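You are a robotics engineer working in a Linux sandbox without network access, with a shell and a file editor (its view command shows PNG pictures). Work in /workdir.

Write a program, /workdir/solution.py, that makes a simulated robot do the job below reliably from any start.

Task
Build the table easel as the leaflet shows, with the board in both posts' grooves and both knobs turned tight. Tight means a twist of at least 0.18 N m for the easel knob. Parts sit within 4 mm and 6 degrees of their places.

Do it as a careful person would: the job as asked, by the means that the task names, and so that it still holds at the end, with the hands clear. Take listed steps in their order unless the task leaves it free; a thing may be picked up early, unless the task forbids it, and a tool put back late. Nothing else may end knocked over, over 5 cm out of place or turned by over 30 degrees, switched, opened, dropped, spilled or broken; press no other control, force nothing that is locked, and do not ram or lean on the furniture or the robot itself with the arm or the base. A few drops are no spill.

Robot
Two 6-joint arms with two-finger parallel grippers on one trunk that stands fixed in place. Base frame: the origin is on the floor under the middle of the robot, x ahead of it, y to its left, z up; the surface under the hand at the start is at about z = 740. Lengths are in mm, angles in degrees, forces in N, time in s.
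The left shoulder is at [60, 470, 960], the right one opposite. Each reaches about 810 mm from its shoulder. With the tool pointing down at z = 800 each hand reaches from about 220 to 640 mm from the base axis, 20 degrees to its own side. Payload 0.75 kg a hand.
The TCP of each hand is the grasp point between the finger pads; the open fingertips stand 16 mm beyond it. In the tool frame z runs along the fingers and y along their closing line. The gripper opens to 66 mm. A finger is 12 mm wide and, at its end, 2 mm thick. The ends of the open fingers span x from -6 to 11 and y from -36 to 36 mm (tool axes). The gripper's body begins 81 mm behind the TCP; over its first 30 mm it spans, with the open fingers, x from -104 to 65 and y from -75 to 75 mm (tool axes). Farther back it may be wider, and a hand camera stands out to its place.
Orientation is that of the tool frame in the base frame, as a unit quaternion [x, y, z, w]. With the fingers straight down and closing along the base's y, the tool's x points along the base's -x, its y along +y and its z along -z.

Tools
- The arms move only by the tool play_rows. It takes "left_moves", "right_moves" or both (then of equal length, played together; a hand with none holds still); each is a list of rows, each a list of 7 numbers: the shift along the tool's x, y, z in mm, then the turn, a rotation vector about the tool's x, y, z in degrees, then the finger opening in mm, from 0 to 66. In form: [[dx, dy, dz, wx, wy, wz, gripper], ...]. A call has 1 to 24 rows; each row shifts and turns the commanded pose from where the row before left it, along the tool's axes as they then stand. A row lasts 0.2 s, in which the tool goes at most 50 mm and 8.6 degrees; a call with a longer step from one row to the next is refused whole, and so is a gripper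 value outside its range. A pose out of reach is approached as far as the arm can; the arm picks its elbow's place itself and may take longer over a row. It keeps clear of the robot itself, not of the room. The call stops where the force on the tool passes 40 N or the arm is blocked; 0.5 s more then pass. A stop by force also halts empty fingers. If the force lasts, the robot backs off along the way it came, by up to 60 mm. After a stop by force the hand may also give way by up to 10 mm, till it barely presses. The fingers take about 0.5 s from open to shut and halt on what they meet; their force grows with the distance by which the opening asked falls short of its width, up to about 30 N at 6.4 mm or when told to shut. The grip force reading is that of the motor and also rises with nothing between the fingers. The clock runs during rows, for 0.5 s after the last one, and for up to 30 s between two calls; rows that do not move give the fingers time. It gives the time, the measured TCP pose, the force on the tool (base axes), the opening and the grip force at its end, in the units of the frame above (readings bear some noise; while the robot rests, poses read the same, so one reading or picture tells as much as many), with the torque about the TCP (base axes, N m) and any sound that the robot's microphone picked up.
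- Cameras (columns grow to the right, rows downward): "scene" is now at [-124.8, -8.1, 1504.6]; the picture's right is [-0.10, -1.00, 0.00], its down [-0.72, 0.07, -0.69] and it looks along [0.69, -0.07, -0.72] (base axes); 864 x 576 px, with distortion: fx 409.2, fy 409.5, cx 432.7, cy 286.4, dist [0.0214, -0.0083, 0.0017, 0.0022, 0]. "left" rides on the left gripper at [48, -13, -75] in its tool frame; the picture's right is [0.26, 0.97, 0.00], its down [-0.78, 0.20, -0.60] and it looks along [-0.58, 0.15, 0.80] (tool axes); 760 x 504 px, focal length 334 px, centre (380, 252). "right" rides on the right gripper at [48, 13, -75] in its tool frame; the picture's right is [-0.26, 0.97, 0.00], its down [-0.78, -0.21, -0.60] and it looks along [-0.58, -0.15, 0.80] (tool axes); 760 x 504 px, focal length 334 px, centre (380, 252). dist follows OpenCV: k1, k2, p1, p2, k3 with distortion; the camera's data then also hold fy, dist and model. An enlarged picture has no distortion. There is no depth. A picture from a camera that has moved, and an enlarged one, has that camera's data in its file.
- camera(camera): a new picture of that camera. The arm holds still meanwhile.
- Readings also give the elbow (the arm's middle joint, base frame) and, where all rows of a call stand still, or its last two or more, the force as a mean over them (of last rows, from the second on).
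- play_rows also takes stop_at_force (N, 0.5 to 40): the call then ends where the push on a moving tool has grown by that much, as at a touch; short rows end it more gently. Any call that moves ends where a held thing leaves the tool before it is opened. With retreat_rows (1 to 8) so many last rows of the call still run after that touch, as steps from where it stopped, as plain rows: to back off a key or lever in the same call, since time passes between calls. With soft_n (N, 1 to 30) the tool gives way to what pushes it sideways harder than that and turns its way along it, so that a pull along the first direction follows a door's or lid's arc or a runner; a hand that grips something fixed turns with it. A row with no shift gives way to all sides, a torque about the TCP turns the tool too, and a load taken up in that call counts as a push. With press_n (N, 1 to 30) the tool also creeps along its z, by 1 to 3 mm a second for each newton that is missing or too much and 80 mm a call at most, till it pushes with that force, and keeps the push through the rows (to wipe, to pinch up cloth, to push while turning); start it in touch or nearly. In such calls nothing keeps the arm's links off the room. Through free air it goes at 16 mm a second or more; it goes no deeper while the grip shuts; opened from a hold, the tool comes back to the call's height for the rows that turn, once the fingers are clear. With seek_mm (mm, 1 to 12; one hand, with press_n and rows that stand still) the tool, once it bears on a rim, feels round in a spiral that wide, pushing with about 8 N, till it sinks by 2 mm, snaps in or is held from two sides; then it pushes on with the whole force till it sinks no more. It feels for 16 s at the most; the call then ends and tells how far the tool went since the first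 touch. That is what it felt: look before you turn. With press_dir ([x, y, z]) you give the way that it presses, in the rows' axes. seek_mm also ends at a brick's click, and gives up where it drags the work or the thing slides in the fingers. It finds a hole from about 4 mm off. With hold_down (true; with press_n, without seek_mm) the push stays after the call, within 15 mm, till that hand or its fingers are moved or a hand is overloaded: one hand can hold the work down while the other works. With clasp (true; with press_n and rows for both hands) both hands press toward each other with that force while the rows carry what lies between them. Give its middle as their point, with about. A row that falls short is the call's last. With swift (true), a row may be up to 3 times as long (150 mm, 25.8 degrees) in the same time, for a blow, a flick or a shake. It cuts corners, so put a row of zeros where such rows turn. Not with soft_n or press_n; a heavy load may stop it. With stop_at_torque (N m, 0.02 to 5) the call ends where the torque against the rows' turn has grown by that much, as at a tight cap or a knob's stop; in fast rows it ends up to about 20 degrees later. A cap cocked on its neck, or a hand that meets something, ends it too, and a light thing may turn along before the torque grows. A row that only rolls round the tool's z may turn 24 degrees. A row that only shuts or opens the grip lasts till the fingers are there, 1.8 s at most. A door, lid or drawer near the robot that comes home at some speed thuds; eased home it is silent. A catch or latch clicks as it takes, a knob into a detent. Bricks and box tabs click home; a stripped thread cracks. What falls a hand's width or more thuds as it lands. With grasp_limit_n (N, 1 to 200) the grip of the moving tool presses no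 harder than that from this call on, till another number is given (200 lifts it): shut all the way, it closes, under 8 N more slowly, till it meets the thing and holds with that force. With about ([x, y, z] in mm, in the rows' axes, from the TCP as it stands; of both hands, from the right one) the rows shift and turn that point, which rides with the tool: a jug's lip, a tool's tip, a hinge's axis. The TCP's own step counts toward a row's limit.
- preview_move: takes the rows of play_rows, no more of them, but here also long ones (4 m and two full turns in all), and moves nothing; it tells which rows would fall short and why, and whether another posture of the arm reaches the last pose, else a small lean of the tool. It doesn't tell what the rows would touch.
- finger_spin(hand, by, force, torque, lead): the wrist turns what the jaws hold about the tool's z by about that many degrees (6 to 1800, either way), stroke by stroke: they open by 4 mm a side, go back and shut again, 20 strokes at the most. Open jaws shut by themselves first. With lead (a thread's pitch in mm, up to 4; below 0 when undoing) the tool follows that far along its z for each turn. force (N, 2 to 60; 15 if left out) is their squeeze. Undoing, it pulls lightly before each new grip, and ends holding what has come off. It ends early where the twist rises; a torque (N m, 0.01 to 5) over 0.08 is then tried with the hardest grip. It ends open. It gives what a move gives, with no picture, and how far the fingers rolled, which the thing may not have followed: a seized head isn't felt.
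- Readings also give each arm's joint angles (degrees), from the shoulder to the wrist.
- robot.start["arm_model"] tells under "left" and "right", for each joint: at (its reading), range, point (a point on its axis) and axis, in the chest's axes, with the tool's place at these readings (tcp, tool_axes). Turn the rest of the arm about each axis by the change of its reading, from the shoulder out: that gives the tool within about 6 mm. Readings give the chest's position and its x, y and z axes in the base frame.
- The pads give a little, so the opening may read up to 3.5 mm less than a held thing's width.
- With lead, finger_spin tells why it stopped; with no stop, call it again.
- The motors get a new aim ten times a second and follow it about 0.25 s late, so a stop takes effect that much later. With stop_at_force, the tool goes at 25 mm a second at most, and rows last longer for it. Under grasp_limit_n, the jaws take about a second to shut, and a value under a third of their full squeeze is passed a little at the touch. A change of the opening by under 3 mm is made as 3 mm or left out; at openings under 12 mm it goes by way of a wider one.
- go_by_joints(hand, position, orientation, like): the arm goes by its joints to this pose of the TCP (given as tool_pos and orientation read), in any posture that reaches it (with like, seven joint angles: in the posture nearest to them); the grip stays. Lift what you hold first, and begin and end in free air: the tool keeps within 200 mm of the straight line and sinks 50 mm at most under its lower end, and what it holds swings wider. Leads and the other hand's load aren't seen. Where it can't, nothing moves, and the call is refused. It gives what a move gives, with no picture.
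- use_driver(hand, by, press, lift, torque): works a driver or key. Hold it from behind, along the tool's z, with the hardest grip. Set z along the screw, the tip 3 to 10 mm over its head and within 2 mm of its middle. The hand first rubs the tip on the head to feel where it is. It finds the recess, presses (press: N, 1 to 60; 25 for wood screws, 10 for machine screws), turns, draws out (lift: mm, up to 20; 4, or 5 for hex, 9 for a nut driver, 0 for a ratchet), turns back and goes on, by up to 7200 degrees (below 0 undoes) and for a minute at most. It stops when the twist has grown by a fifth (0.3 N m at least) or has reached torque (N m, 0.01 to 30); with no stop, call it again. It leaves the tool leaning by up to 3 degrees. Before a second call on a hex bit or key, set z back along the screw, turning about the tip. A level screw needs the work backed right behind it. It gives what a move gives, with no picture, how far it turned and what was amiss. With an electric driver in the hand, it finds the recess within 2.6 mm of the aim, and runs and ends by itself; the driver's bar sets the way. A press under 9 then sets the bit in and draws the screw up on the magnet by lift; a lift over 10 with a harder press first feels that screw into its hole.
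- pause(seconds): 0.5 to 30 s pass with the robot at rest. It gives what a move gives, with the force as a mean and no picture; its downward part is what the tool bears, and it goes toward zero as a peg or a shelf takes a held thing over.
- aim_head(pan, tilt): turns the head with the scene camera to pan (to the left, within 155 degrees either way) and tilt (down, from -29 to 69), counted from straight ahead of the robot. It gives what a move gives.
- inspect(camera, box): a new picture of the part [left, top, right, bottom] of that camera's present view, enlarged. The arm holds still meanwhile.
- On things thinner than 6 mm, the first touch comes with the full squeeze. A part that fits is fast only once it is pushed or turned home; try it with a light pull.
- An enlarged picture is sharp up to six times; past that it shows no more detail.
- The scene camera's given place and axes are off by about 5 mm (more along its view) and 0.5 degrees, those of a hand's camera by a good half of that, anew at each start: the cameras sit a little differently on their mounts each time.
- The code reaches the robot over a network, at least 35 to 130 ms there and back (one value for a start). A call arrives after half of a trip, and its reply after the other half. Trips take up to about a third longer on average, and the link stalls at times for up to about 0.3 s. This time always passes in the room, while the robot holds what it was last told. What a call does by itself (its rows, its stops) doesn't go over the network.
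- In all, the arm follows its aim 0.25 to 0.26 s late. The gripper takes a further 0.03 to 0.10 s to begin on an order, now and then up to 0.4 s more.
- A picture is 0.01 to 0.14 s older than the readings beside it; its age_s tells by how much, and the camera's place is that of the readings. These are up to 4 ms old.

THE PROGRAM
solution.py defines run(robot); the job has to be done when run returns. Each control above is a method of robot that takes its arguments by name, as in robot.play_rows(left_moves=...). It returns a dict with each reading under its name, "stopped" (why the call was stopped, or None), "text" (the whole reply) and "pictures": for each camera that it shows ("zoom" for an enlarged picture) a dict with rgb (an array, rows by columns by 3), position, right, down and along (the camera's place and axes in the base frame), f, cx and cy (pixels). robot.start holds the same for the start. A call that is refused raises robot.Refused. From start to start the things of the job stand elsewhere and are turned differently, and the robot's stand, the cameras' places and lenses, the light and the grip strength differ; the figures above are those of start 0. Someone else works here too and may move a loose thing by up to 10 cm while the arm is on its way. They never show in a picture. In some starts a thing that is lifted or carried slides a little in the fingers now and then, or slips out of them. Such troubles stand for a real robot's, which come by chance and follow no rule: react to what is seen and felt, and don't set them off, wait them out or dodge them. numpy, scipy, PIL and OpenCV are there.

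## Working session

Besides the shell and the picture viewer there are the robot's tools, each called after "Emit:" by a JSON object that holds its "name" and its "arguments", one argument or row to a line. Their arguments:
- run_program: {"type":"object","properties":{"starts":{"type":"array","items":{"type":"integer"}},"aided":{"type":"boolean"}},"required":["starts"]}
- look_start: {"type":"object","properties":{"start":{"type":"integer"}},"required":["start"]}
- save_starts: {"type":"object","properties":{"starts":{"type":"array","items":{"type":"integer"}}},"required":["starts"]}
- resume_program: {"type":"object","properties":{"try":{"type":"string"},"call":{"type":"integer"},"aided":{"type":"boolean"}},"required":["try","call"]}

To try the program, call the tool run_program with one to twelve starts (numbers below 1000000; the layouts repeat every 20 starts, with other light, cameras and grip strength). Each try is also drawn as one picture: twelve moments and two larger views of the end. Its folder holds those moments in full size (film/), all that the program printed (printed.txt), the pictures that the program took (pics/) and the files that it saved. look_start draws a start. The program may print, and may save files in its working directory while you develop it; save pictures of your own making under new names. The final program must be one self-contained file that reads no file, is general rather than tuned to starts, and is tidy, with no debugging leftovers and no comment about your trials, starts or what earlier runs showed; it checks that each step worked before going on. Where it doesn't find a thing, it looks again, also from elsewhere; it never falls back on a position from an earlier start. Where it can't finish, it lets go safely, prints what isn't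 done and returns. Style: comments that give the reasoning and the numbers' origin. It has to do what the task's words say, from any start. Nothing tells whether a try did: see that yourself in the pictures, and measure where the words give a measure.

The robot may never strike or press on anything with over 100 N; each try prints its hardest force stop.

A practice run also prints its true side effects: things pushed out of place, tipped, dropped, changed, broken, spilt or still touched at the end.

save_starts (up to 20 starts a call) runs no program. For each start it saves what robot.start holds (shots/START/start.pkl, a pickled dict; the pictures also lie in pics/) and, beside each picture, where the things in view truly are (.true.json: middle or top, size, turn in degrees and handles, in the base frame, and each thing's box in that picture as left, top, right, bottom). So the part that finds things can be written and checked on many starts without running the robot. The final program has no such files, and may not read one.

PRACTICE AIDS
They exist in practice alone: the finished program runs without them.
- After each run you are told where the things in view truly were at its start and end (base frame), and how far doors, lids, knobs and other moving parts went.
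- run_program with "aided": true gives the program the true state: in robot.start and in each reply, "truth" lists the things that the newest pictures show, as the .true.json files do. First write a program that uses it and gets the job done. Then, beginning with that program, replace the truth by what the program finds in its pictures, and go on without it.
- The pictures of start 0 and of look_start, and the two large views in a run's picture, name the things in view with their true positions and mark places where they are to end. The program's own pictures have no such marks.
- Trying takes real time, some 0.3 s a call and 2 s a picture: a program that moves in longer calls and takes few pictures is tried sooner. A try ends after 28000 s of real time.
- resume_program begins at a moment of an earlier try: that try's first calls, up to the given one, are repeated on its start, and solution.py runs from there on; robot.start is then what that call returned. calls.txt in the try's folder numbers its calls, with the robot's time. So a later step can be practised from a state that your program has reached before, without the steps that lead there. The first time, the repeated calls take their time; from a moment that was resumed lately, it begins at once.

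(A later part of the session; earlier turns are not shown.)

```bash
cd /workdir; cat src/90_job.py; cat dev/t44.py; cat dev/t30.py
```

```text
# ---------------------------------------------------------------------------
# The job, in the leaflet's order.
# ---------------------------------------------------------------------------

class Uprights:
    """The base's frame, shifted and turned to where the two posts' tops put it. The posts have some play
    in their sockets, and board, rail and knobs have to meet them where they stand."""

    def __init__(self, goals):
        self.goals = goals

    def posts(self):
        return [goal.part for goal in self.goals if goal.part]

    @property
    def pose(self):
        left, right = (apply(goal.part.pose if goal.part else goal.poses()[0], (0, 0, POST_LENGTH)) for goal in self.goals)
        return frame(Z, right - left, (left + right) / 2) @ shift(0, 0, SOCKET_DEPTH - POST_LENGTH)


class Builder:
    def __init__(self, robot):
        self.room = Room(robot)
        self.hands = Hands(self.room)
        self.planner = self.hands.planner
        self.goals, self.trouble = [], None
        self.bound_for, self.deliveries = None, 0       # of the part that was taken last

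    @property
    def base(self):
        return self.room.base

    @property
    def carrier(self):
        return next((arm for arm in self.room.arms if arm.held), None)

    def prepare(self):
        room = self.room
        for arm in room.arms:
            room.fit_camera(arm)
            arm.jump(self.hands.home(arm))
        room.face_table()
        room.take_stock()
        if not room.all("base"):
            self.hands.look_around()
        if not room.all("base"):
            raise Trouble("the base isn't to be seen")
        for arm in room.arms:
            self.hands.calibrate(arm)
        if room.missing():
            self.hands.look_around()
        if len(room.all("tray")) < 2:
            raise Trouble("a tray isn't to be seen")
        self.list_goals()

    def list_goals(self):
        """Of each pair the place that is harder to reach from the parts' tray comes first."""
        base, sides, flips = self.base, dict(left=-1, right=1), [a @ b for a in turns(Z, 2) for b in turns(X, 2)]
        forks = [Goal(f"{side} fork", "fork", base, shift(sides[side] * FORK_X, FORK_Y, -SOCKET_DEPTH) @ turn(Z, 90),
                      SOCKET_DEPTH, alike=turns(Z, 2)) for side in ("right", "left")]
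        roll = Goal("paper roll", "roll", base, shift(0, FORK_Y, NOTCH_FLOOR + 5 - SOCKET_DEPTH) @ turn(Y, 90), 18,
                    [(0, 0, -FORK_X), (0, 0, FORK_X)], [a @ b for a in turns(Z, 12) for b in turns(X, 2)], forks)
        posts = [Goal(f"{side} post", "post", base, shift(s * POST_X, 0, -SOCKET_DEPTH) @ turn(Z, 90 + 90 * s),
                      SOCKET_DEPTH) for side, s in sides.items()]
        uprights, top = Uprights(posts), POST_LENGTH - SOCKET_DEPTH
        board = Goal("board", "board", uprights, shift(0, 0, BOARD_HEIGHT / 2), top,
                     [(s * BOARD_WIDTH / 2, 0, -BOARD_HEIGHT / 2) for s in (-1, 1)], flips, posts)
        rail = Goal("rail", "rail", uprights, shift(0, 0, top + RAIL_THICKNESS / 2), STUD_LENGTH,
                    [(s * POST_X, 0, -RAIL_THICKNESS / 2) for s in (-1, 1)], flips, [*posts, board])
        knobs = [Goal(f"{side} knob", "knob", uprights, shift(s * POST_X, 0, top + RAIL_THICKNESS + THREAD_LENGTH),
                      STUD_LENGTH - RAIL_THICKNESS - THREAD_LENGTH, alike=turns(Z, 12), under=[rail])
                 for side, s in sides.items()]
        cups = [Goal(f"{side} cup", "cup", base, shift(sides[side] * CUP_X, CUP_Y, -SOCKET_DEPTH), SOCKET_DEPTH,
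                     alike=turns(Z, 16)) for side in ("right", "left")]
        self.goals, self.rail = [*forks, roll, *posts, board, rail, *knobs, *cups], rail

    # -- the base

    def base_path(self):
        """Both studs are in reach of a hand from above only if the base lies across, near the table's edge.
        It is turned midway between the trays, by a quarter turn or so at a time, with its corners on the table."""
        right, left = sorted((corners(tray)[:, 1] for tray in self.room.all("tray")), key=np.mean)
        between, spare = (right.max() + left.min()) / 2, max(0, (left.min() - right.max()) / 2 - 138)
        place = shift(self.room.area()[0][0] + 92, np.clip(0, between - spare, between + spare), BASE_TOP) @ turn(Z, -90)
        distance, angle = gap(place, self.base.pose)
        if distance < 22 and angle < 8:
            return None
        marks = [self.base.pose]
        if angle > 25:
            now = heading(self.base.pose[:3, 0])
            rest = wrap(-90 - now)
            pivot = shift(max(self.room.area()[0][0] + 140, 375), between, BASE_TOP)
            marks += [pivot @ turn(Z, now), pivot @ turn(Z, now + (rest if angle < 110 else rest / 2))]
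        if angle < 110:
            marks.append(place)
        path = marks[:1]
        for a, b in zip(marks, marks[1:]):
            count = int(np.dot(gap(a, b), (1, 1.7)) / 16) + 1      # a recess goes 1.7 mm for each degree
            path += [blend(a, b, k / count) for k in range(1, count + 1)]
        return path

    # -- the parts

    def survey(self):
        """Clears the view, finds what has moved, and notes what has dropped into a place of its own accord."""
        for arm in self.room.arms:
            self.hands.park(arm)
        self.room.review()
        if self.room.missing():
            self.hands.look_around()
        for part in self.room.parts():
            if not part.seat and not self.room.holder(part):
                goal = next((goal for goal in self.goals
                             if goal.kind == part.name and not goal.part and goal.met_by(part, self.base)), None)
                if goal:
                    goal.seat(part, self.base)
                elif not part.bounds:
                    part.lay(flat=False)
        checkpoint(self)

    def sunk(self, part):
        """How deep a part is in one of the places for its kind, whichever way it is turned there."""
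        misses = [(goal, goal.miss(part.pose)) for goal in self.goals if goal.kind == part.name]
        return max([0] + [goal.depth - miss[:, 2].min() for goal, miss in misses if np.abs(miss[:, :2]).max() < 6])

    def rise(self, part):
        """How far a part has to be lifted to be free."""
        return max(30, self.sunk(part) + HOVER)

    def stations(self, goal):
        """Places on the easel where a part can be put to be taken anew, by the other hand or from another side."""
        if goal.kind == "post":
            return [Goal("socket", "post", self.base, goal.local @ spin, goal.depth) for spin in turns(Z, 4)[1:]]
        if goal.kind == "fork":
            return [other for other in self.goals if other.kind == "fork" and other is not goal and not other.part]
        if goal.kind == "knob":
            top = goal.local[2, 3] - THREAD_LENGTH
            return [Goal("rail's top", "knob", goal.parent, shift(x, 0, top), 0, alike=turns(Z, 12), under=goal.under)
                    for x in (-70, -45, -20)]
        return []

    def routes(self, part, takings, stops, *further):
        """First legs of the ways that bring a part to one of the `stops`, and on to one of each `further` list."""
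        for stop in stops:
            first = self.planner.transfer(part, takings, stop)
            if first and further:
                anew = self.planner.takings(part, first.end, max(30, stop.depth + HOVER), grasps(part.name, first.end))
                if rest := next(self.routes(part, anew, *further), None):
                    yield first._replace(cost=first.cost + rest.cost)
            elif first:
                yield first

    def plans(self, part, goal):
        """Lists of plans for a part, from the plain ones to the last resorts. One that has fallen may have to be laid
        down otherwise first, a round one perhaps on its side; and it may leave the fingers only 3 mm on either side."""
        stations = self.stations(goal)
        for spare in (14, 6):
            takings = self.planner.takings(part, part.pose, self.rise(part), grasps(part.name, part.pose, spare))
            yield self.routes(part, takings, [goal])
            yield self.routes(part, takings, stations, [goal])
            takings = [taking for taking in takings if taking.room() > TIGHT]
            berths = self.planner.berths(part)
            yield self.routes(part, takings, berths, [goal])
            stops = (self.planner.berths(part, True), berths) if goal.kind in ("cup", "knob") else (berths, stations)
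            yield self.routes(part, takings, *stops, [goal])

    def plan(self, goal):
        """The best plan that brings a part to the goal or nearer to it, with as few stops on the way as can be."""
        earlier = [other.part for other in self.goals[:self.goals.index(goal)]]
        plans = []
        for rivals in zip(*[self.plans(part, goal) for part in self.room.all(goal.kind) if part not in earlier]):
            if plans := [plan for routes in rivals for plan in itertools.islice(routes, 3)]:
                break
        if not plans:
            raise Trouble(f"no hand can bring a {goal.kind} to its place")
        plan = min(plans, key=lambda plan: plan.cost)
        note("PLAN", goal.title, "->", plan.goal.title, round(plan.cost, 1), plan.arm.hand, plan.grasp.point, plan.start.round(), plan.arrival.round())
        return plan

    def berth(self, arm):
        """Where a held part can be put down: where it came from if that is still free, else on a tray."""
        part, origin = arm.held, arm.origin
        others = placed(thing for thing in self.room.parts() if thing is not part)
        free = origin.parent is not FURNITURE or clearance([(part.shape, shift(0, 0, 4) @ origin.local)], others) > 0
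        places = [origin] * bool(free) + self.planner.berths(part)
        return next((place for place in places if self.planner.delivery(arm, place)), None)

    def advance(self, goal, failures):
        """One step toward filling a place. After a failure, a part that is still in a hand is taken on to where
        it was bound. If it can't get there, or has failed to three times, it is put down to be taken anew."""
        if not self.carrier:
            if any(goal in other.under and other.part for other in self.goals) and not goal.part:
                raise Trouble("other parts are in its way")
            if goal.kind != "cup" and failures < 6 and (path := self.base_path()):
                return self.hands.drag(self.base, path)
            if goal.part:
                return self.hands.tighten(goal)
            plan = self.plan(goal)
            self.bound_for, self.deliveries = plan.goal, 0
            self.hands.pick(plan, self.rise(plan.part))
        arm = self.carrier
        self.deliveries += 1
        if self.deliveries > 3 or not self.planner.delivery(arm, self.bound_for):
            return self.put_away()
        self.hands.place(arm, self.bound_for)

    def put_away(self):
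        """If no berth can be reached, the hand goes back as it came and puts the part down as it now holds it."""
        arm = self.carrier
        berth = self.berth(arm)
        self.bound_for = berth or arm.origin
        note("PLAN put down ->", berth and berth.title, "[]")
        if berth:
            return self.hands.place(arm, berth)
        self.hands.go(arm, arm.lifted)
        self.hands.set_down(arm)

    def lean(self):
        """The level shift that would bring the rail over the sockets, seen in one picture with the base."""
        rail = self.rail.part
        self.base.loosen((1, 1, 0), (0, 0, 0.5))
        for part in self.room.parts():
            if part.name in ("post", "board", "rail", "knob"):
                on_top = part.name in ("rail", "knob")
                part.loosen(on_top * np.array([0.5, 2.5, 0]), (1, 0, 0.3))
        self.room.look([], [np.r_[corners(self.base), corners(rail)]], [self.base, rail])
        note("LEAN", rail.local[:3, 3], *[knob.local[:3, 3] for knob in self.room.all("knob")])
        return -rail.local[1, 3] * self.base.pose[:3, 1]

    def set_upright(self):
        """Tightening can leave the frame leaning in its sockets by as much as the task's 4 mm allow. From half of
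        that on it is set upright, held by the rail so that the knobs aren't disturbed."""
        for _ in range(3):
            way, rail = self.lean(), self.rail.part
            across = [grasp for grasp in grasps("rail", rail.pose) if grasp.axis[1]]
            plan = np.linalg.norm(way) > 2 and self.planner.transfer(
                rail, self.planner.takings(rail, rail.pose, 0, across), Berth("rail", rail.pose))
            if not plan:
                break
            self.hands.shove(plan, way)
            self.hands.park(plan.arm)

    def recover(self):
        """Frees the hands after a step went wrong. A part that is still held is lifted clear.
        One that is gone may have dropped back to where it came from, or into its place."""
        for arm in self.room.arms:
            part = arm.held
            arm.jump(arm.q)
            if part:
                arm.set_grip(0, GRIP_FORCE.get(part.name, 200))
            if part and arm.grasp.holds(arm.opening):
                arm.move(shift(0, 0, self.rise(part)) @ arm.tool.pose, free=False)
            elif part or arm.grip == 0:
                if part:
                    guesses = [part.pose, self.bound_for.resting(part.pose)]
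                    part.pose = arm.origin.resting(part.pose)
                    arm.origin.seat(part, self.base)
                    part.guesses = [part.local @ inverse(part.pose) @ guess for guess in guesses]
                self.hands.open(arm)
                self.hands.back_off(arm)

    def attempt(self, step, *arguments):
        """Whatever goes wrong in a step, the hands still have to be freed and the outcome told."""
        try:
            step(*arguments)
            return True
        except Exception as trouble:
            note("TROUBLE", step.__name__, trouble, "" if isinstance(trouble, Trouble) else _tb.format_exc())
            self.trouble = trouble
            return False

    def work(self, step, *arguments):
        worked = self.attempt(step, *arguments)
        if not worked:
            self.attempt(self.recover)
        self.attempt(self.survey)
        return worked

    def build(self):
        """Each place gets 14 steps, 8 of which may fail. The leaflet's order is binding,
        so the work ends at a place that stays empty."""
        if not any(self.attempt(self.prepare) for _ in range(3)):
            return print(f"Nothing is built: {self.trouble}.")
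        steps, failures = Counter(), Counter()
        while (goal := next((goal for goal in self.goals if not goal.done), None)) and steps[goal] < 14 and failures[goal] < 8:
            steps[goal] += 1
            self.planner.whim = 2.0 * failures[goal]
            failures[goal] += not self.work(self.advance, goal, failures[goal])
        cause = self.trouble
        if self.carrier:
            self.work(self.put_away)
        if self.carrier:
            self.work(self.hands.set_down, self.carrier)
        upright = not goal and any(self.work(self.set_upright) for _ in range(2))
        undone = [goal.title + " (in place, not tight)" * bool(goal.part) for goal in self.goals if not goal.done]
        unseen = [goal.title for goal in self.goals if goal.part in self.room.unseen]
        print(f"Not done: {', '.join(undone)}. Last trouble: {cause}." if undone else "The easel is built.")
        if unseen:
            print(f"Put in place, but not made out at the last look: {', '.join(unseen)}.")
        if not undone and not upright:
            print("It isn't checked that the frame stands upright.")


def run(robot):
    Builder(robot).build()
exec(open('/workdir/dev/lib.py').read())
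d='/workdir/runs/024_start117'
print(sorted(os.listdir(d+'/pics'))[:16])
F=open(d+'/fits.pkl','rb')
for _ in range(30):
    r=pickle.load(F)
    z=[v for v in r['views'] if r['bodies'][v[-1]][0]=='head']
    if z: bal=z[0][3]; break
print('balance',bal)
p=callpic(d,7); q=callpic(d,27); out=[]
for x in(p,q):
    v=View(x,Body('h'),stated_pose(x),bal)
    out+=[x['rgb'][:,:,::-1],np.uint8(255*np.dstack([likeness(c,v.rgb) for c in('tray','white','wood')]))]
    for pt in([480,-107,766],[478,-219,756],[400,-219,756],[560,-219,756],[462,83,770],[500,-260,744],[472,-297,788],[600,100,740]):
        px=v.project(np.array(pt,float)+(0,6,0))[0].astype(int)
        if v.shows(np.array(pt,float)): print(pt,x['rgb'][px[1],px[0]],v.rgb[px[1],px[0]].round())
cv2.imwrite('/workdir/dev/a.png',np.vstack([np.hstack(out[:2]),np.hstack(out[2:])]))
"""replays take_stock; prints the scores of all rotations for posts"""
src=open('/workdir/dev/t24.py').read()
exec(src[:src.index('_t=room.test')])
note=lambda *a: print(*a) if "twins" in a[0] else None
_t=room.test; K=[]
def test(kind,where,view):
    r=_t(kind,where,view)
    if kind=='post': print('   ->',np.round(r[:2],2),middle(r[2]),'stud',r[2].pose[:3,2].round(),'groove',r[2].pose[:3,0].round()); K.append((r[2],view))
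    return r
room.test=test
room.take_stock()
exec(open('/workdir/dev/fits.py').read().split('def paint')[1].split("if __name__")[0].join(['def paint','']))
ims=[]
for p in room.all('post'):
    v=[v for b,v in K if np.linalg.norm(middle(b)-middle(p))<15][-1]; ims+=paint(Fit([v],[p],[p],room.bodies()),[v])
mont(ims,2,'/workdir/dev/a.png',1)
```

```bash
cd /workdir; cat src/80_skills.py
```

```text
# ---------------------------------------------------------------------------
# Skills: taking a part, setting it into its place, and moving the base.
# ---------------------------------------------------------------------------

GRIP_FORCE = dict(roll=16, cup=9)      # paper and thin plastic; all else takes the full squeeze
PUSH_FORCE = dict(post=8, fork=8, rail=6, knob=4, board=4, roll=3, cup=3)
# The task asks for 0.18 N m. The rest covers the reading's noise and the share of friction that grows with the load;
# the pads would slip from about 0.35 N m on.
TIGHT_TWIST = 0.26


class Hands:
    def __init__(self, room):
        self.room, self.planner = room, Planner(room)

    # -- through free air

    def go(self, arm, q, wary=False):
        """`wary`: makes sure before the last leg that the base, with all that stands in it, is still where it was."""
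        *vias, last = self.planner.way(arm, q)
        for via in vias:
            arm.jump(via)
        if wary and not self.room.stands(self.room.base, [self.room.scene_view(corners(self.room.base))]):
            raise Trouble("the base has moved")
        arm.jump(last)

    def go_to(self, arm, tool, near):
        q = arm.posture(tool, near, 1.0)
        if q is None:
            raise Trouble(f"the {arm.hand} arm doesn't reach")
        self.go(arm, q, wary=True)

    def home(self, arm):
        """Beside the table's corner, clear of the other arm and of the scene camera's view."""
        return arm.postures(frame(-Z, -X, (250, 520 * arm.side, 1050)))[0]

    def park(self, arm):
        if np.abs(arm.q - self.home(arm)).max() > 8:
            self.go(arm, self.home(arm))

    def calibrate(self, arm):
        """Looks at the things on the table with the wrist bent and rolled in several ways, from so high
        that the readings' errors do no harm. Where a picture doesn't match, the head looks what has moved."""
        matched = 0
        for tilt, swing, roll in ((0, 0, 0), (35, -50, 0), (35, 20, 60), (25, 70, -60)):
            target = middle(self.room.base) + (0, 120 * arm.side, 0)
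            rotation = turn(Z, -35 * arm.side + swing * arm.side) @ turn(Y, -tilt) @ frame(-Z, -X) @ turn(Z, roll)
            sight = (rotation @ arm.camera.local)[:3, 2]
            tool = shift(*target - 220 * unit(sight * (1, 1, 0)) * (1 + sight[2])) @ shift(0, 0, 210) @ rotation
            if found := arm.postures(tool, 5):
                self.go(arm, min(found, key=strain))
                try:
                    self.room.look([arm])
                    matched += 1
                except Trouble:
                    note("   no match")
                    self.park(arm)
                    self.room.review()
        self.park(arm)
        if matched < 2:
            raise Trouble(f"the {arm.hand} hand's pictures don't match the head's")

    def look_around(self):
        """What the head doesn't see may lie behind something. The hands' cameras look from above it all."""
        room = self.room
        for arm in room.arms:
            for x, y, swing in ((330, 90, -60), (480, 170, -50), (330, 330, 0), (520, 380, 0), (400, 560, 40)):
                found = arm.postures(shift(x, y * arm.side, 1080) @ turn(Z, swing * arm.side) @ turn(Y, -25) @ frame(-Z, -X), 5)
                if found and room.missing() and not arm.held:
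                    self.go(arm, min(found, key=strain))
                    view = room.hand_view(arm)
                    room.complete(view, lambda points: view)
            self.park(arm)

    # -- taking

    def grip(self, plan):
        """Looks from the standoff and from halfway, since the part may have been moved, and closes on it."""
        arm, part, grasp = plan.arm, plan.part, plan.grasp
        arm.grasp = grasp
        arm.set_grip(grasp.opening)
        self.go_to(arm, grasp.approach(part.pose)[0], plan.start)
        part.loosen((2, 2, 0.5), (0.3, 0.3, 1.5))
        for step in (1, 2):
            self.verify(arm, part, step == 1)
            tools = grasp.approach(part.pose)
            arm.move(tools[step], pace=4, free=step == 1)
        if not isinstance(grasp, Scoop):
            arm.settle(tools[2], [PINCH], 1.3, 2)
        note("at grasp", difference(arm.tool.pose, tools[2]))
        self.close(arm, grasp, part)

    def verify(self, arm, part, twins=True):
        """Looks at a part from close by. A plan no longer holds if it has left its bounds or is the wrong way round."""
        views = self.room.look([arm], [corners(part)], [part])
        if twins and self.room.turned_over(part, views, 20) or not part.bounds:
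            raise Trouble(f"the {part.name} lies otherwise than was thought")

    def pick(self, plan, rise):
        arm, part, grasp = plan.arm, plan.part, plan.grasp
        self.grip(plan)
        lay = part.pose
        if isinstance(grasp, Scoop):
            part.pose = arm.tool.pose @ inverse(grasp.local)
        arm.origin = part.seat or Berth(part.name, part.pose, lay)
        part.attach(arm.tool)
        part.allow((0.4, 0.3, 0.4), (0.5, 0.5, 0.5), grasp.point)
        part.guesses, arm.held = [], part
        above = shift(0, 0, rise + grasp.extra_rise) @ arm.tool.pose
        arm.lifted = arm.posture(above, arm.q)
        arm.move(above, free=False)
        self.check_hold(arm, [corners(part)], 1.5)
        note("lifted", arm.opening, difference(part.local, inverse(grasp.local), grasp.point))

    def close(self, arm, grasp, part):
        arm.set_grip(0, GRIP_FORCE.get(part.name, 200))
        note("closed", arm.opening, grasp.width)
        if not grasp.fits(arm.opening):
            raise Trouble(f"the fingers didn't close on the {part.name}")

    def check_hold(self, arm, spots, slide, *wanted):
        """Looks how the part lies in the fingers. They keep it centred and square between them,
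        but along the pads it may have slid by some `slide` mm, and swung."""
        part, grasp = arm.held, arm.grasp
        if not grasp.holds(arm.opening):
            raise Trouble(f"the {part.name} has left the fingers")
        point, axis = apply(part.local, grasp.point), part.local[:3, :3] @ grasp.axis
        part.local = shift(0, -point[1]) @ turn(np.cross(axis, Y), angle_between(axis, Y), point) @ part.local
        # A knob is held by its middle, so it doesn't swing; and its squat outline would tell a swing poorly.
        part.loosen(slide * np.array([1, 0.3, 1]), slide * np.array([0.2, 0.2, 1] if part.name == "knob" else [0.4, 2, 0.2]))
        self.room.look([arm], spots, [part, *wanted])

    # -- setting in

    def place(self, arm, goal):
        self.carry(arm, goal)
        self.enter(arm, goal)
        self.slide_home(arm, goal)
        self.let_go(arm, goal)

    def carry(self, arm, goal):
        """To above the goal."""
        plan = self.planner.delivery(arm, goal)
        if not plan:
            raise Trouble(f"the {arm.hand} hand can't bring the {arm.held.name} there as it holds it")
        self.go_to(arm, self.planner.over(arm, goal, plan.end @ arm.grasp.local), plan.arrival)

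    def tool_for(self, arm, goal, height):
        """The tool's pose that holds the part so high over its place."""
        return shift(0, 0, height) @ goal.nearest(arm.held.pose) @ inverse(arm.held.local)

    def tips(self, arm, goal):
        """The held part's tips in the tool's axes."""
        return apply(inverse(arm.tool.pose), goal.tips_of(arm.held.pose))

    def watch(self, arm, goal, slide, aiming=True):
        """Looks at the part and its place. What it goes into has to be in sight only while `aiming`."""
        spot = np.r_[goal.tips_of(arm.held.pose), goal.marks() + goal.depth * Z]
        self.check_hold(arm, [spot], slide, *goal.supports() * aiming)
        note("   seen", goal.miss(arm.held.pose).ravel(), difference(arm.held.pose, goal.nearest(arm.held.pose))[3:])

    def height(self, arm, goal):
        return goal.miss(arm.held.pose)[:, 2].max()

    def go_over(self, arm, goal, height, free=False):
        arm.move(self.tool_for(arm, goal, height), point=self.tips(arm, goal).mean(0), pace=4, free=free)

    def press(self, arm, goal, shake):
        arm.press(self.tips(arm, goal).mean(0), np.linspace(0, PUSH_FORCE[goal.kind], 20 if shake else 10), shake)
        note("   pressed", goal.miss(arm.held.pose).ravel())

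    def lean_in(self, arm, goal, signs, tilt):
        tools, corner = self.planner.leaning(arm, goal, signs, tilt)
        arm.move(tools[0], point=corner, pace=5)
        self.watch(arm, goal, 0.5)
        tools, corner = self.planner.leaning(arm, goal, signs, tilt)
        arm.settle(tools[1], [corner], 1.2, 3)
        note("   leaning", goal.nearest(arm.held.pose)[:2, :3] @ signs, tilt, apply(arm.tool.pose, corner) - apply(tools[1], corner))
        arm.move(*tools[2:], point=corner, pace=2, free=False)

    def drop_in(self, arm, goal, aside):
        """Lines the tips up just over the rim and lowers them."""
        self.go_over(arm, goal, goal.depth + 6, True)
        self.watch(arm, goal, 0.5)
        tips = self.tips(arm, goal)
        arm.settle(shift(*aside) @ self.tool_for(arm, goal, goal.depth + 2.5), tips, 0.65, 6)
        note("   settled", goal.miss(arm.held.pose).ravel())
        if goal.depth:
            arm.nudge(shift(*aside) @ self.tool_for(arm, goal, goal.depth - 3), tips, free=False)

    def enter(self, arm, goal):
        """Gets the part started in its place. The arm is too soft to slide it about on the rim,
        so where it lands there it is lifted and lined up anew, in one way or the other by turns."""
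        self.watch(arm, goal, 1.5)
        self.carry_on(arm, goal)
        leanings = self.planner.leanings(arm, goal)
        for attempt in range(10):
            if leanings and attempt % 3 < 2:
                self.lean_in(arm, goal, *leanings[attempt // 2 % len(leanings)])
            else:       # from the fourth try on the aim wanders, in case the pictures mislead
                self.drop_in(arm, goal, turn(Z, 137 * attempt)[:3, 0] * 0.25 * max(0, attempt - 2))
            note("   pushed", attempt, goal.miss(arm.held.pose).ravel())
            if not goal.depth or self.started(arm, goal):
                return
            arm.move(shift(0, 0, goal.depth + 9 - goal.miss(arm.held.pose)[:, 2].min()) @ arm.tool.pose, pace=4, free=False)
            self.watch(arm, goal, 1)
        raise Trouble(f"the {arm.held.name} doesn't go in")

    def started(self, arm, goal):
        """Whether the part is past the rim. Halfway down a chamfer it is held up only by the joints' friction,
        so from there it is urged on toward the middle."""
        for urge in (True, True, False):
            if goal.depth - 5 < self.height(arm, goal) < goal.depth + 1.5:
                self.press(arm, goal, 0)
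            if self.height(arm, goal) > goal.depth - 1.2:
                break
            self.watch(arm, goal, 0.7)
            height, aside = self.height(arm, goal), np.abs(goal.miss(arm.held.pose)[:, :2]).max()
            if height < goal.depth - goal.bite and aside < 3:
                return True
            if not urge or height > goal.depth - 1.2 or aside > 4:
                break
            arm.nudge(self.tool_for(arm, goal, goal.depth - 8), self.tips(arm, goal), free=False)
            note("   urged", goal.miss(arm.held.pose).ravel())
        return False

    def carry_on(self, arm, goal):
        """If the part has swung in the fingers on its way, the hand needs other room than was planned."""
        def above():
            return self.planner.over(arm, goal, self.tool_for(arm, goal, 0))

        distance, angle = gap(above(), arm.tool.pose)
        if distance > 12 or angle > 4:
            self.carry(arm, goal)
            self.watch(arm, goal, 1)
        if goal.kind == "board":        # it has 2.6 mm to spare on either side between the studs
            arm.settle(shift(0, 0, -3) @ above(), self.tips(arm, goal), 1.2, 4)

    def slide_home(self, arm, goal):
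        """In short pushes, so that a jam builds up little force: the arm gives a mm for each 0.75 N.
        What sticks is pressed and shaken."""
        stalls = 0
        while stalls < 4 and (height := self.height(arm, goal)) > 1.2 + 0.4 * stalls:
            if stalls % 2:
                self.press(arm, goal, stalls)
            else:
                self.go_over(arm, goal, max(height - 22, 0) - 3)
                note("   slid", goal.miss(arm.held.pose).ravel())
            if height - self.height(arm, goal) < 2:
                stalls += 1
                self.watch(arm, goal, 1, aiming=False)
            elif goal.depth > 50:
                stalls = 0
                self.watch(arm, goal, 0.7, aiming=False)

    def open(self, arm):
        arm.relax()
        arm.set_grip(arm.grasp.opening)
        arm.held = None

    def back_off(self, arm):
        arm.move(self.planner.retreat(arm, arm.grasp.standoff), pace=5, free=False)

    def let_go(self, arm, goal):
        """The part should drop the rest of the way into its place, but may stay as it was held."""
        part, held = arm.held, arm.held.pose
        self.open(arm)
        part.pose = goal.resting(held)
        goal.seat(part, self.room.base)
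        goal.turns = 0.0
        part.guesses = [part.local @ inverse(part.pose) @ held]
        part.loosen(0.8, 1.2)
        self.back_off(arm)
        self.verify(arm, part)
        part.guesses = []
        note("END", part.name, goal.miss(part.pose).ravel(), difference(part.pose, goal.nearest(part.pose))[3:])

    def set_down(self, arm):
        """Straight down till part or hand is about to touch, or the part is as low as it lay, and let go there."""
        part, tools = arm.held, [arm.tool.pose]
        obstacles = self.planner.obstacles(arm, [part])
        lowest = apply(arm.origin.poses()[0], part.shape.corners)[:, 2].min()
        for drop in np.arange(2, corners(part)[:, 2].min() - lowest, 2):
            lower = shift(0, 0, -drop) @ tools[0]
            movers = hand_at(arm, lower, arm.grasp.opening) + [(part.shape, lower @ part.local)]
            if not arm.trace([lower], arm.q) or clearance(movers, obstacles, 2) < 0:
                break
            tools.append(lower)
        arm.move(tools[-1], free=False)
        self.let_go(arm, arm.origin)

    # -- screwing

    def tighten(self, goal):
        """Screws a knob down stroke by stroke. Turned blindly, it would seat faster than the arm can stop, so
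        the last of the thread, by the count of turns or by the pictures, goes in short steps, after each of which
        the twist is read. It counts as tight when, down on the rail, it has borne the full twist in two separate grips."""
        knob = goal.part
        arm, q = self.planner.spinning(knob)
        arm.grasp = Grasp((0, 0, KNOB_GRIP), Y, -Z, 33, spare=21)
        arm.set_grip(arm.grasp.opening)
        self.go(arm, q, wary=True)
        self.centre(arm, goal, 2)
        frictions, borne = [], 0
        for stroke in range(16):
            self.close(arm, arm.grasp, knob)
            height, wound = THREAD_LENGTH + goal.miss(knob.pose)[0, 2], arm.q[5]
            blind = 0 if borne else 360 * min(height, THREAD_LENGTH - 0.4 - goal.turns)
            twist = self.stroke(arm, blind, np.median(frictions or [0.08]), borne)
            goal.turns += (arm.q[5] - wound) / 360
            note("   spun", stroke, round(height, 1), round(twist, 2), round(arm.q[5]), arm.opening, round(goal.turns, 2))
            self.open(arm)
            borne = borne + 1 if twist > TIGHT_TWIST else 0
            if borne == 2:
                break
            if arm.q[5] > 0:
                frictions.append(-arm.roll(-STROKE - arm.q[5]))
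            self.centre(arm, goal, 0.7)
        arm.move(shift(0, 0, SPIN_STANDOFF) @ arm.tool.pose, free=False)
        self.room.look([arm], [corners(knob)], [knob])
        height = THREAD_LENGTH + goal.miss(knob.pose)[0, 2]
        note("TIGHT", borne, round(height, 1), round(goal.turns, 2), np.round(frictions, 2))
        if borne < 2 or height > 2.5:
            raise Trouble("the knob isn't tight on the rail")
        goal.tight = True

    def centre(self, arm, goal, doubt):
        """Looks at a knob and brings the open fingers round it."""
        knob = goal.part
        knob.loosen((doubt, doubt, 1), (0.3, 0.3, 15))
        self.room.look([arm], [corners(knob)], [knob])
        tool = spin_pose(knob, arm.tool.pose[:3, 0])
        if gap(tool, arm.tool.pose)[0] > 10:
            arm.move(tool, pace=4)
            return self.centre(arm, goal, 0.7) if doubt > 1 else None
        arm.settle(tool, [PINCH], 1.0, 3)

    def stroke(self, arm, blind, friction, gently):
        """Rolls on till the wrist's travel ends, the twist is enough, or the knob starts to leave the pads,
        which then close further. The twist grows by about 0.02 N m a degree once the knob has seated."""
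        twist, width = 0.0, arm.opening
        while arm.q[5] < STROKE - 3 and twist <= TIGHT_TWIST and arm.opening > width - 0.8:
            step = 2.5 if gently or twist > 0.12 else max(blind, 12)
            step = min(step, STROKE - arm.q[5])
            twist, blind = arm.roll(step, PUSH_FORCE["knob"] - 1) - friction, blind - step
            note("      rolled", round(step, 1), round(twist, 2), arm.opening)
            gently = gently and twist > 0.03
        return twist

    def shove(self, plan, way):
        """Grips a part in its place and moves it a few mm. Each try leads by 3 mm more, which is about 0.6 N."""
        arm = plan.arm
        self.grip(plan)
        target = shift(*way) @ arm.tool.pose
        for lead in range(0, 16, 3):
            if difference(target, arm.tool.pose, PINCH)[:3] @ unit(way) > 0.7:
                arm.move(shift(*lead * unit(way)) @ target, pace=2, free=False)
                note("   shoved", lead, difference(target, arm.tool.pose, PINCH)[:3])
        self.open(arm)
        self.back_off(arm)

    # -- moving the base

    def drag(self, base, path):
        """Slides the base along a path, held at its two ends, as far as one grasp allows."""
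        arms = self.room.arms
        while not (plan := self.planner.drag(base, path)):
            path = path[:-2]
            if len(path) < 2:
                raise Trouble("the hands can't both reach the base")
        walls, runs, postures = zip(*plan)
        for arm, wall, (first, *_) in zip(arms, walls, postures):
            arm.grasp = wall
            arm.set_grip(wall.opening)
            self.go(arm, first)
        base.loosen((2, 2, 0), (0, 0, 1))
        self.room.look(arms, [corners(base)], [base])
        if gap(base.pose, path[0])[0] > 6:
            raise Trouble("the base has moved")
        for arm, tools in zip(arms, runs):
            arm.move(base.pose @ inverse(path[0]) @ tools[1], pace=5, free=False)
        try:
            for arm, wall in zip(arms, walls):
                self.close(arm, wall, base)
            self.pull(base, path, walls, [tools[1:-1] for tools in runs])
        finally:
            for arm, wall in zip(arms, walls):
                arm.relax()
                arm.set_grip(wall.opening)
            for arm in arms:
                arm.move(arm.tool.pose @ shift(0, 0, -STANDOFF), free=False)
            base.loosen((3, 3, 0), (0, 0, 2))
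        self.room.look(arms, [corners(base)], [base])
        note("base", base.pose[:2, 3], heading(base.pose[:3, 0]), "wanted", path[-1][:2, 3], heading(path[-1][:3, 0]))

    def pull(self, base, path, walls, runs):
        """The soft joints trail under the base's friction, so each hand adds a level force that grows with
        what the base trailed, up to 8 N, and takes 1.5 N of its weight."""
        arms = self.room.arms

        def pads():
            return np.array([apply(arm.tool.pose, PINCH) for arm in arms])

        holds, forces = apply(inverse(base.pose), pads()), np.zeros((2, 3))
        for k in [*range(1, len(path)), len(path) - 1]:
            spots, moves = apply(path[k], holds), {}
            for arm, tools, spot, force in zip(arms, runs, spots, forces):
                q = arm.posture(pose(tools[k][:3, :3], spot) @ shift(*-PINCH), arm.q)
                if q is None:
                    raise Trouble("the hands can't both reach the base")
                aim = arm.aim_for(q, q - arm.q) + arm.lead(q, force + 1.5 * Z)
                moves[arm.hand + "_moves"] = arm.rows(np.linspace(arm.aim, aim, 7)[1:])
            reply = self.room.robot.play_rows(**moves)
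            for arm in arms:
                arm.read(reply)
                arm.aim = None if reply["stopped"] else arm.aim
            if not all(wall.holds(arm.opening) for arm, wall in zip(arms, walls)):
                return
            swung = turn(Z, heading(pads()[1] - pads()[0]) - heading(holds[1] - holds[0]))
            base.pose = shift(*(pads().mean(0) - apply(swung, holds.mean(0)))[:2], BASE_TOP) @ swung
            forces = 0.9 * forces + 0.2 * (spots - apply(base.pose, holds))
            forces /= np.maximum(1, np.linalg.norm(forces, axis=1, keepdims=True) / 8)
            note("   dragged", k, (pads() - spots).ravel().round(), forces[:, :2].ravel().round(1), *[np.round(reply[h + "_wrist_force"]) for h in SIDE], arms[0].opening, arms[1].opening)
            if reply["stopped"]:
                return
```

```bash
cd /workdir; cat src/50_arm.py; cat dev/t24.py; cat dev/lib.py; sed -n 278,298p src/70_plan.py
```

```text
# ---------------------------------------------------------------------------
# An arm: where it truly is, and how to bring it somewhere in spite of sag and friction.
# ---------------------------------------------------------------------------

class Trouble(Exception):
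    """A step went wrong; the hands can be freed and the step tried anew."""


class Arm:
    """`q` holds the joint readings, `tool` is the body at the tool's true pose.

    The two differ by `errors`: six joint offsets, the shift and turn of the shoulder, a shift of the TCP,
    and a leftover that holds only near the present posture. Each look improves them (a Kalman filter)."""
    # The readings are said to be some mm and 2 to 6 degrees off; nearly all of that sits in the wrist.
    SPREAD = np.r_[0.8, 0.8, 0.8, 3, 3, 3, 6, 6, 4, 0.4, 0.4, 0.5, 1, 1, 1, 0.7, 0.7, 0.7, 0.18, 0.18, 0.18]
    # Link masses (kg) at their centres, for arms of this build: (joint before the link, mass, centre).
    MASSES = ((1, 0.8, (30, 0, 200)), (2, 0.32, (110, 0, 0)), (3, 0.4, (270, 0, 0)), (4, 0.12, (30, 0, 0)),
              (5, 0.65, (110, 0, 15)))
    SOFTNESS = np.array([0.7, 0.14, 0.15, 0.7, 0.45, 0])     # degrees that a joint gives for each N m
    FRICTION = np.array([0.26, 0.72, 0.48, 0.16, 0.1, 0.3])  # degrees by which a moving joint trails its aim
    SCATTER = np.array([0.04, 0.05, 0.05, 0.2, 0.15, 0.25])  # degrees by which it misses even so
    LEARNING = np.array([0.4, 0.4, 0.35, 0.12, 0.12, 0.12])  # the wrist's misses are mostly chance

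    def __init__(self, robot, hand):
        self.robot, self.hand, self.side = robot, hand, SIDE[hand]
        self.mirror = np.array([-self.side, 1, 1, -self.side, 1, -self.side])
        self.errors, self.covariance = np.zeros(len(self.SPREAD)), np.diag(self.SPREAD ** 2)
        self.trails = np.array([-self.FRICTION, self.FRICTION])      # going down and going up
        self.tool = Body("tool", palm_shape(self.side))
        self.camera = Body("camera", parent=self.tool)
        self.fingers = [Body("finger", finger_shape(s), parent=self.tool) for s in (-1, 1)]
        self.limbs = [Body("upper arm", UPPER_ARM_SHAPE), Body("forearm", FOREARM_SHAPE)]
        self.bodies = [self.tool, *self.fingers, *self.limbs]
        self.q = self.aim = None
        self.held = self.grasp = self.origin = self.lifted = None     # a part, how and from where it was taken
        self.read(robot.start)
        self.grip = self.opening

    # -- where it is

    def read(self, reply):
        self.opening = reply[self.hand + "_grip_width"]
        for finger, s in zip(self.fingers, (-1, 1)):
            finger.local = shift(0, s * self.opening / 2, 0)
        # Joints and pose are both rounded; together they give the joints more finely.
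        joints = np.array(reply[self.hand + "_joint angles"])[[0, 1, 3, 4, 5, 6]] * self.mirror
        reading = pose(Rotation.from_quat(reply[self.hand + "_orientation"]).as_matrix(), reply[self.hand + "_tool_pos"])
        system = np.r_[jacobian(self.side, joints), 0.7 * np.eye(6)]
        miss = np.r_[difference(reading, forward(self.side, joints)), np.zeros(6)]
        q = joints + np.linalg.lstsq(system, miss, rcond=None)[0]
        if self.q is not None:
            kept = np.ones(len(self.SPREAD))
            kept[-6:] = np.exp(-np.abs(q - self.q).max() / 40)       # the leftover fades over some 40 degrees
            self.errors = self.errors * kept
            self.covariance = self.covariance * np.outer(kept, kept) + np.diag((1 - kept ** 2) * self.SPREAD ** 2)
        self.q = q
        self.update_bodies()

    def update_bodies(self):
        self.tool.local = self.model(self.q)
        for limb, where in zip(self.limbs, self.limb_poses(self.q)):
            limb.local = where

    def model(self, q, errors=None):
        e = self.errors if errors is None else errors
        tool = twist(e[6:12], shoulder(self.side)) @ forward(self.side, q + e[:6]) @ shift(*e[12:15])
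        return twist(e[15:], tool[:3, 3]) @ tool

    def limb_poses(self, q):
        frames = links(self.side, q + self.errors[:6])
        return frames[1], frames[3]

    def postures(self, tool, margin=0.0):
        """The joint readings at which the tool truly has this pose."""
        e = self.errors
        plain = inverse(twist(e[6:12], shoulder(self.side))) @ twist(-e[15:], tool[:3, 3]) @ tool @ shift(*-e[12:15])
        found = [q - e[:6] for q in postures(self.side, plain)]
        return [q for q in found if np.all((q > JOINT_LOW + margin) & (q < JOINT_HIGH - margin))]

    def posture(self, tool, near, margin=0.0):
        """The same, in the posture that `near` has, or None."""
        q = min(self.postures(tool, margin), key=lambda q: np.abs(q - near).sum(), default=None)
        return q if q is not None and np.abs(q - near).max() < 70 else None

    def before_look(self):
        self.covariance[-6:, -6:] += 0.06 * np.diag(self.SPREAD[-6:] ** 2)
        self.gradient = np.array([difference(self.model(self.q, self.errors + step), self.tool.local) / 0.01
                                  for step in 0.01 * np.eye(len(self.errors))]).T
        self.tool.doubt = self.gradient @ self.covariance @ self.gradient.T

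    def learn(self, fit):
        gain = self.covariance @ self.gradient.T @ np.linalg.inv(self.tool.doubt)
        self.errors = self.errors + gain @ fit.moved(self.tool)
        self.covariance = self.covariance - gain @ (self.tool.doubt - fit.doubt(self.tool)) @ gain.T
        self.errors[15:] += difference(self.tool.local, self.model(self.q))      # what the linear step missed
        self.update_bodies()

    # -- how it moves

    def sag(self, q):
        frames = links(self.side, q)
        torque = np.zeros(6)
        for j, (f, axis) in enumerate(zip(frames, JOINT_AXES)):
            for k, mass, centre in self.MASSES:
                if k >= j:
                    torque[j] += np.cross(apply(frames[k], centre) - f[:3, 3], -9.81e-3 * mass * Z) @ f[:3, :3] @ axis
        return self.SOFTNESS * torque

    def aim_for(self, q, going=0.0):
        """The aim that brings the joints to q as they go this way, or that keeps them there."""
        share = np.clip(going / 0.06, -0.5, 0.5) + 0.5
        return q - self.sag(q) + share * self.trails[1] + (1 - share) * self.trails[0]

    def speeds(self, q, point):
        """The shift of a point of the tool for a degree of each joint."""
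        speeds = jacobian(self.side, q + self.errors[:6])
        return speeds[:3] + np.cross(np.radians(speeds[3:].T), self.model(q)[:3, :3] @ point).T

    def lead(self, q, force, point=PINCH):
        """How far the aims must lie beyond q for a point of the tool to push with this force."""
        return self.SOFTNESS * np.degrees(force @ self.speeds(q, point)) / 1000

    def aims_along(self, path):
        """Each joint's aim leads it by its friction."""
        going = np.diff(path, axis=0)
        return [self.aim_for(q, way) for q, way in zip(path, [going[0], *going])]

    def jump(self, q, halvings=3):
        """Goes by the joints. The robot refuses wide swings, so those are made in halves."""
        aim = self.aim_for(q, q - self.q)
        tool = forward(self.side, aim)
        try:
            reply = self.robot.go_by_joints(hand=self.hand, position=tool[:3, 3].tolist(),
                                            orientation=Rotation.from_matrix(tool[:3, :3]).as_quat().tolist(),
                                            like=np.insert(q * self.mirror, 2, 0).tolist())
        except self.robot.Refused as refusal:
            if not halvings:
                raise Trouble(f"the {self.hand} arm can't go there: {refusal}")
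            self.jump((self.q + q) / 2, halvings - 1)
            return self.jump(q, halvings - 1)
        self.aim = aim
        self.take(reply)

    def take(self, reply):
        self.read(reply)
        if reply["stopped"]:
            self.aim = None
            raise Trouble(f"the {self.hand} arm was stopped: {reply['stopped']}")

    def rows(self, aims):
        """Rows are steps from the commanded pose, which is unknown after a stop till a jump sets it anew."""
        if self.aim is None:
            self.jump(self.q)
        tools = [forward(self.side, aim) for aim in (self.aim, *aims)]
        self.aim = aims[-1]
        steps = [inverse(a) @ b for a, b in zip(tools, tools[1:])]
        return [[*step[:3, 3].tolist(), *rotvec(step).tolist(), float(self.grip)] for step in steps]

    def play(self, aims):
        rows = self.rows(aims)
        for start in range(0, len(rows), 24):
            try:
                self.take(self.robot.play_rows(**{self.hand + "_moves": rows[start:start + 24]}))
            except self.robot.Refused as refusal:
                self.aim = None
                raise Trouble(f"the {self.hand} arm can't move so: {refusal}")

    def trace(self, tools, near, margin=1.0):
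        """The postures, one following from the other, for a run of poses; None if one is out of reach."""
        path = [near]
        for tool in tools:
            path.append(self.posture(tool, path[-1], margin))
            if path[-1] is None:
                return None
        return path[1:]

    def move(self, *tools, point=(0, 0, 0), pace=6.0, free=True):
        """Takes the tool's `point` in straight lines through its places in `tools`, by `pace` mm a row.
        At the end the aims fall back, so that the joints rest unstrained and don't creep."""
        steps = [self.tool.pose]
        for tool in tools:
            distance, angle = gap(tool, steps[-1], point)
            count = int(max(distance / pace, 3 * angle / pace)) + 1
            steps += [blend(steps[-1], tool, k / count, point) for k in range(1, count + 1)]
        path = self.trace(steps, self.q)
        if path is None:
            raise Trouble(f"the {self.hand} arm doesn't reach along its way")
        aims = self.aims_along(path)
        self.play(aims[len(path) == 2:] + [aims[-1]] * 2 + [self.aim_for(path[-1])] * 2)
        if free:
            self.learn_friction(path[-1], path[-1] - path[-2])

    def learn_friction(self, wanted, going):
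        """Only a move in free air tells how large the friction is."""
        miss = np.clip(wanted - self.q, -0.5, 0.5) * self.LEARNING * (np.abs(going) > 0.03)
        self.trails += miss * np.where([going < 0, going > 0], 1.0, 0.3)
        half = np.clip((self.trails[1] - self.trails[0]) / 2, 0.5 * self.FRICTION, 1.8 * self.FRICTION)
        self.trails = self.trails.mean(0) + np.array([-half, half])

    def nudge(self, tool, points, free=True):
        """A move of a few mm that brings the tool's `points` to their places in `tool`. Each joint that moves
        adds its own scatter, so only those are used that do more good than harm; the others keep their aims."""
        here, speeds = self.tool.pose, jacobian(self.side, self.q + self.errors[:6])
        weights = np.array([1, 1, 0.5]) / np.sqrt(len(points))      # height matters less; a degree counts as 0.7 mm
        system = np.vstack([(speeds[:3].T + np.cross(np.radians(speeds[3:].T), here[:3, :3] @ p)).T * weights[:, None]
                            for p in points] + [0.7 * speeds[3:]])
        miss = np.r_[((apply(tool, points) - apply(here, points)) * weights).ravel(), 0.7 * difference(tool, here)[3:]]
        choices = []
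        for used in np.array(list(itertools.product((0, 1), repeat=6)))[1:]:
            step = np.linalg.lstsq(system * used, miss, rcond=None)[0] * used
            choices.append((np.sum((system @ step - miss) ** 2) + np.sum((system * used * self.SCATTER) ** 2), step))
        step = min(choices, key=lambda choice: choice[0])[1]
        path = np.linspace(self.q, self.q + step, int(np.linalg.norm(miss) / 1.5) + 2)
        aims = self.aims_along(path)[len(path) == 2:]
        aims += [aims[-1]] * 2 + [self.aim_for(path[-1])] * 2
        self.play([aim if self.aim is None else np.where(step == 0, self.aim, aim) for aim in aims])
        note("      nudge", step, "miss", self.q - path[-1])
        if free:
            self.learn_friction(path[-1], step)

    def settle(self, tool, points, tolerance, tries):
        for _ in range(tries):
            miss = (apply(tool, points) - apply(self.tool.pose, points)) * (1, 1, 0.5)
            if np.linalg.norm(miss, axis=1).max() < tolerance and gap(tool, self.tool.pose)[1] < 1.2:
                return
            self.nudge(tool, points)

    def press(self, point, forces, shake):
        """Pushes straight down at a point of the tool, row by row with these forces. Aiming lower instead would
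        push sideways too, as the joints differ in softness. Waist and wrist shake the point by `shake` mm."""
        speeds = self.speeds(self.q, point)
        going = np.zeros(6)
        going[1:3] = np.linalg.lstsq(speeds[:, 1:3], -Z, rcond=None)[0]
        swing = (self.FRICTION + np.minimum(shake / np.linalg.norm(speeds, axis=0), shake)) * (1, 0, 0, 1, 1, 1) * (shake > 0)
        periods = np.array([7, 1, 1, 9, 11, 5])
        aims = [self.aim_for(self.q, going) + self.lead(self.q, -force * Z, point) + swing * np.sin(2 * np.pi * k / periods)
                for k, force in enumerate(forces)]
        self.play(aims + [self.aim_for(self.q, going) + self.lead(self.q, -forces[-1] * Z, point)] * 2)

    def roll(self, angle, push=0.0):
        """Turns the last joint alone while the hand pushes down with `push` N. Gives the twist in N m that
        the joint's motor then holds, its own friction included."""
        if self.aim is None:
            self.jump(self.q)
        start = self.aim_for(self.q) + self.lead(self.q, -push * Z)
        start[5] = self.aim[5]
        count = int(abs(angle) / 18) + 1
        rows = self.rows([start]) + [[0, 0, 0, 0, 0, angle / count, float(self.grip)]] * count
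        self.aim = start + (0, 0, 0, 0, 0, angle)
        reply = self.robot.play_rows(**{self.hand + "_moves": rows})
        self.take(reply)
        return -np.dot(reply[self.hand + "_moment"], forward(self.side, self.q)[:3, 2])

    def relax(self):
        """Takes the strain out of the joints where they stand."""
        rest = self.aim_for(self.q)
        self.play(np.linspace(rest if self.aim is None else self.aim, rest, 5)[1:])

    def set_grip(self, opening, force=200):
        self.grip = opening
        still = [0, 0, 0, 0, 0, 0, float(opening)]
        self.take(self.robot.play_rows(**{self.hand + "_moves": [still] * 3}, grasp_limit_n=force))
exec(open('/workdir/dev/lib.py').read())
note=print
trace_fit=lambda *a:None
d='/workdir/runs/'+sys.argv[1]
L=readlog(d); PICS=iter(sorted((p for p in glob.glob(d+'/pics/*.png') if not os.path.basename(p).startswith('000')),key=lambda p:int(os.path.basename(p).split('_')[0])))
class R:
    Refused=Exception
    def __init__(s): s.k=0; s.start=L[0][2]
    def __getattr__(s,n):
        def call(**kw):
            s.k+=1
            name,k,r=L[s.k]; assert name==n,(name,n,s.k)
            if n=='inspect' and k!=kw: print('box differs',k,kw)
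            r=dict(r); r['pictures']={c:{**p,'rgb':cv2.imread(next(PICS))[:,:,::-1]} for c,p in r['pictures'].items()} if n in('camera','inspect') else {}
            return r
        return call
B=Builder(R()); room=B.room
for arm in room.arms:
    room.fit_camera(arm); arm.jump(B.hands.home(arm))
room.face_table()
_t=room.test
def test(kind,where,view):
    if kind=='post':
        thing = Body(kind, SHAPES[kind], where)
        print('  traces',len(Trace(view,thing,room.bodies())),len(Trace(view,thing,[])),[(b.name,len(Trace(view,thing,[b]))) for b in room.bodies() if len(Trace(view,thing,[b]))<len(Trace(view,thing,[]))],middle(thing))
    r=_t(kind,where,view)
    if kind=='post': print('   ->',r[:2],middle(r[2])); 
    return r
room.test=test
room.take_stock()
import glob, json, pickle, sys, os
import numpy as np, cv2
np.set_printoptions(precision=2,suppress=True,linewidth=200)
for _f in sorted(glob.glob('/workdir/src/[0-9]*.py')): exec(compile(open(_f).read(),_f,'exec'))
sys.path.insert(0,'/workdir/dev')
from mont import mont
def loadpic(p):
    c=json.load(open(p+'.json')); c['rgb']=cv2.imread(p+'.png')[:,:,::-1]; return c
exec(open('/workdir/dev/draw.py').read())
def truth_bodies(i,things=None):
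    T=things or json.load(open(f'/workdir/shots/{i}/pics/000_scene.true.json'))['things']; out=[]
    ry=[t['yaw'] for t in T if t['name']=='paper roll'][0]
    for t in T:
        n=t['name'].split()[-1]
        if n not in SHAPES: continue
        sh=SHAPES[n]; mid=(sh.corners.min(0)+sh.corners.max(0))/2
        if n=='tray': t={**t,'yaw':t['yaw']+90,'centre':[*t['centre'][:2],748]}
        yaw=t['yaw']; R={'fork':turn(X,-90),'board':turn(X,-90),'roll':turn(Y,90),'post':turn(Y,90)@turn(Z,180)}.get(n,np.eye(4))
        if n=='post': yaw=ry
        out.append(Body(n,SHAPES[n],shift(*t['centre'])@turn(Z,yaw)@R@shift(*-mid)))
    return out
def rundir(n=None):
    return sorted(glob.glob('/workdir/runs/*'))[-1] if n is None else glob.glob('/workdir/runs/%03d_*'%int(n))[0]
def readlog(d):
    f=open(glob.glob(d+'/**/log.pkl',recursive=True)[0],'rb'); L=[]
    while True:
        try: L.append(pickle.load(f))
        except EOFError: return L
def callpic(d,k): return loadpic(glob.glob(d+'/pics/%03d_*.png'%k)[0][:-4])
        def free(a, b, slack, slope):
            count = int(np.abs(b - a) @ (10, 10, 8, 5, 6, 3) / 22) + 2     # mm that the hand goes for a degree
            for share in sorted(np.arange(1, count + 1) / count, key=lambda s: abs(s - 0.5)):
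                q = a + (b - a) * share
                if q.tobytes() not in known:
                    inside = np.all((q > JOINT_LOW) & (q < JOINT_HIGH))
                    known[q.tobytes()] = room_at(q) if inside else -np.inf, apply(arm.model(q), outposts)
                room, points = known[q.tobytes()]
                if all(room < min(25, at_end - 1.5 + slope * max(0, np.linalg.norm(points - end, axis=1).max() - slack))
                       for end, at_end in ends):
                    return False
            return True

        def escapes(q):
            """Straight up, and straight back along the fingers and then up."""
            tool = arm.model(q)
            runs = [[shift(0, 0, 70) @ tool], [shift(0, 0, 15) @ tool @ shift(0, 0, -60)]]
            return [[]] + [run for run in (arm.trace(run, q) for run in runs) if run]

        lifts = [size * np.array(way) for size in (7, 14, 24, 36) for way in ((0, -1, 0, 0, 1, 0), (0, -1.3, 0.8, 0, 0.5, 0))]
        detours = []
```

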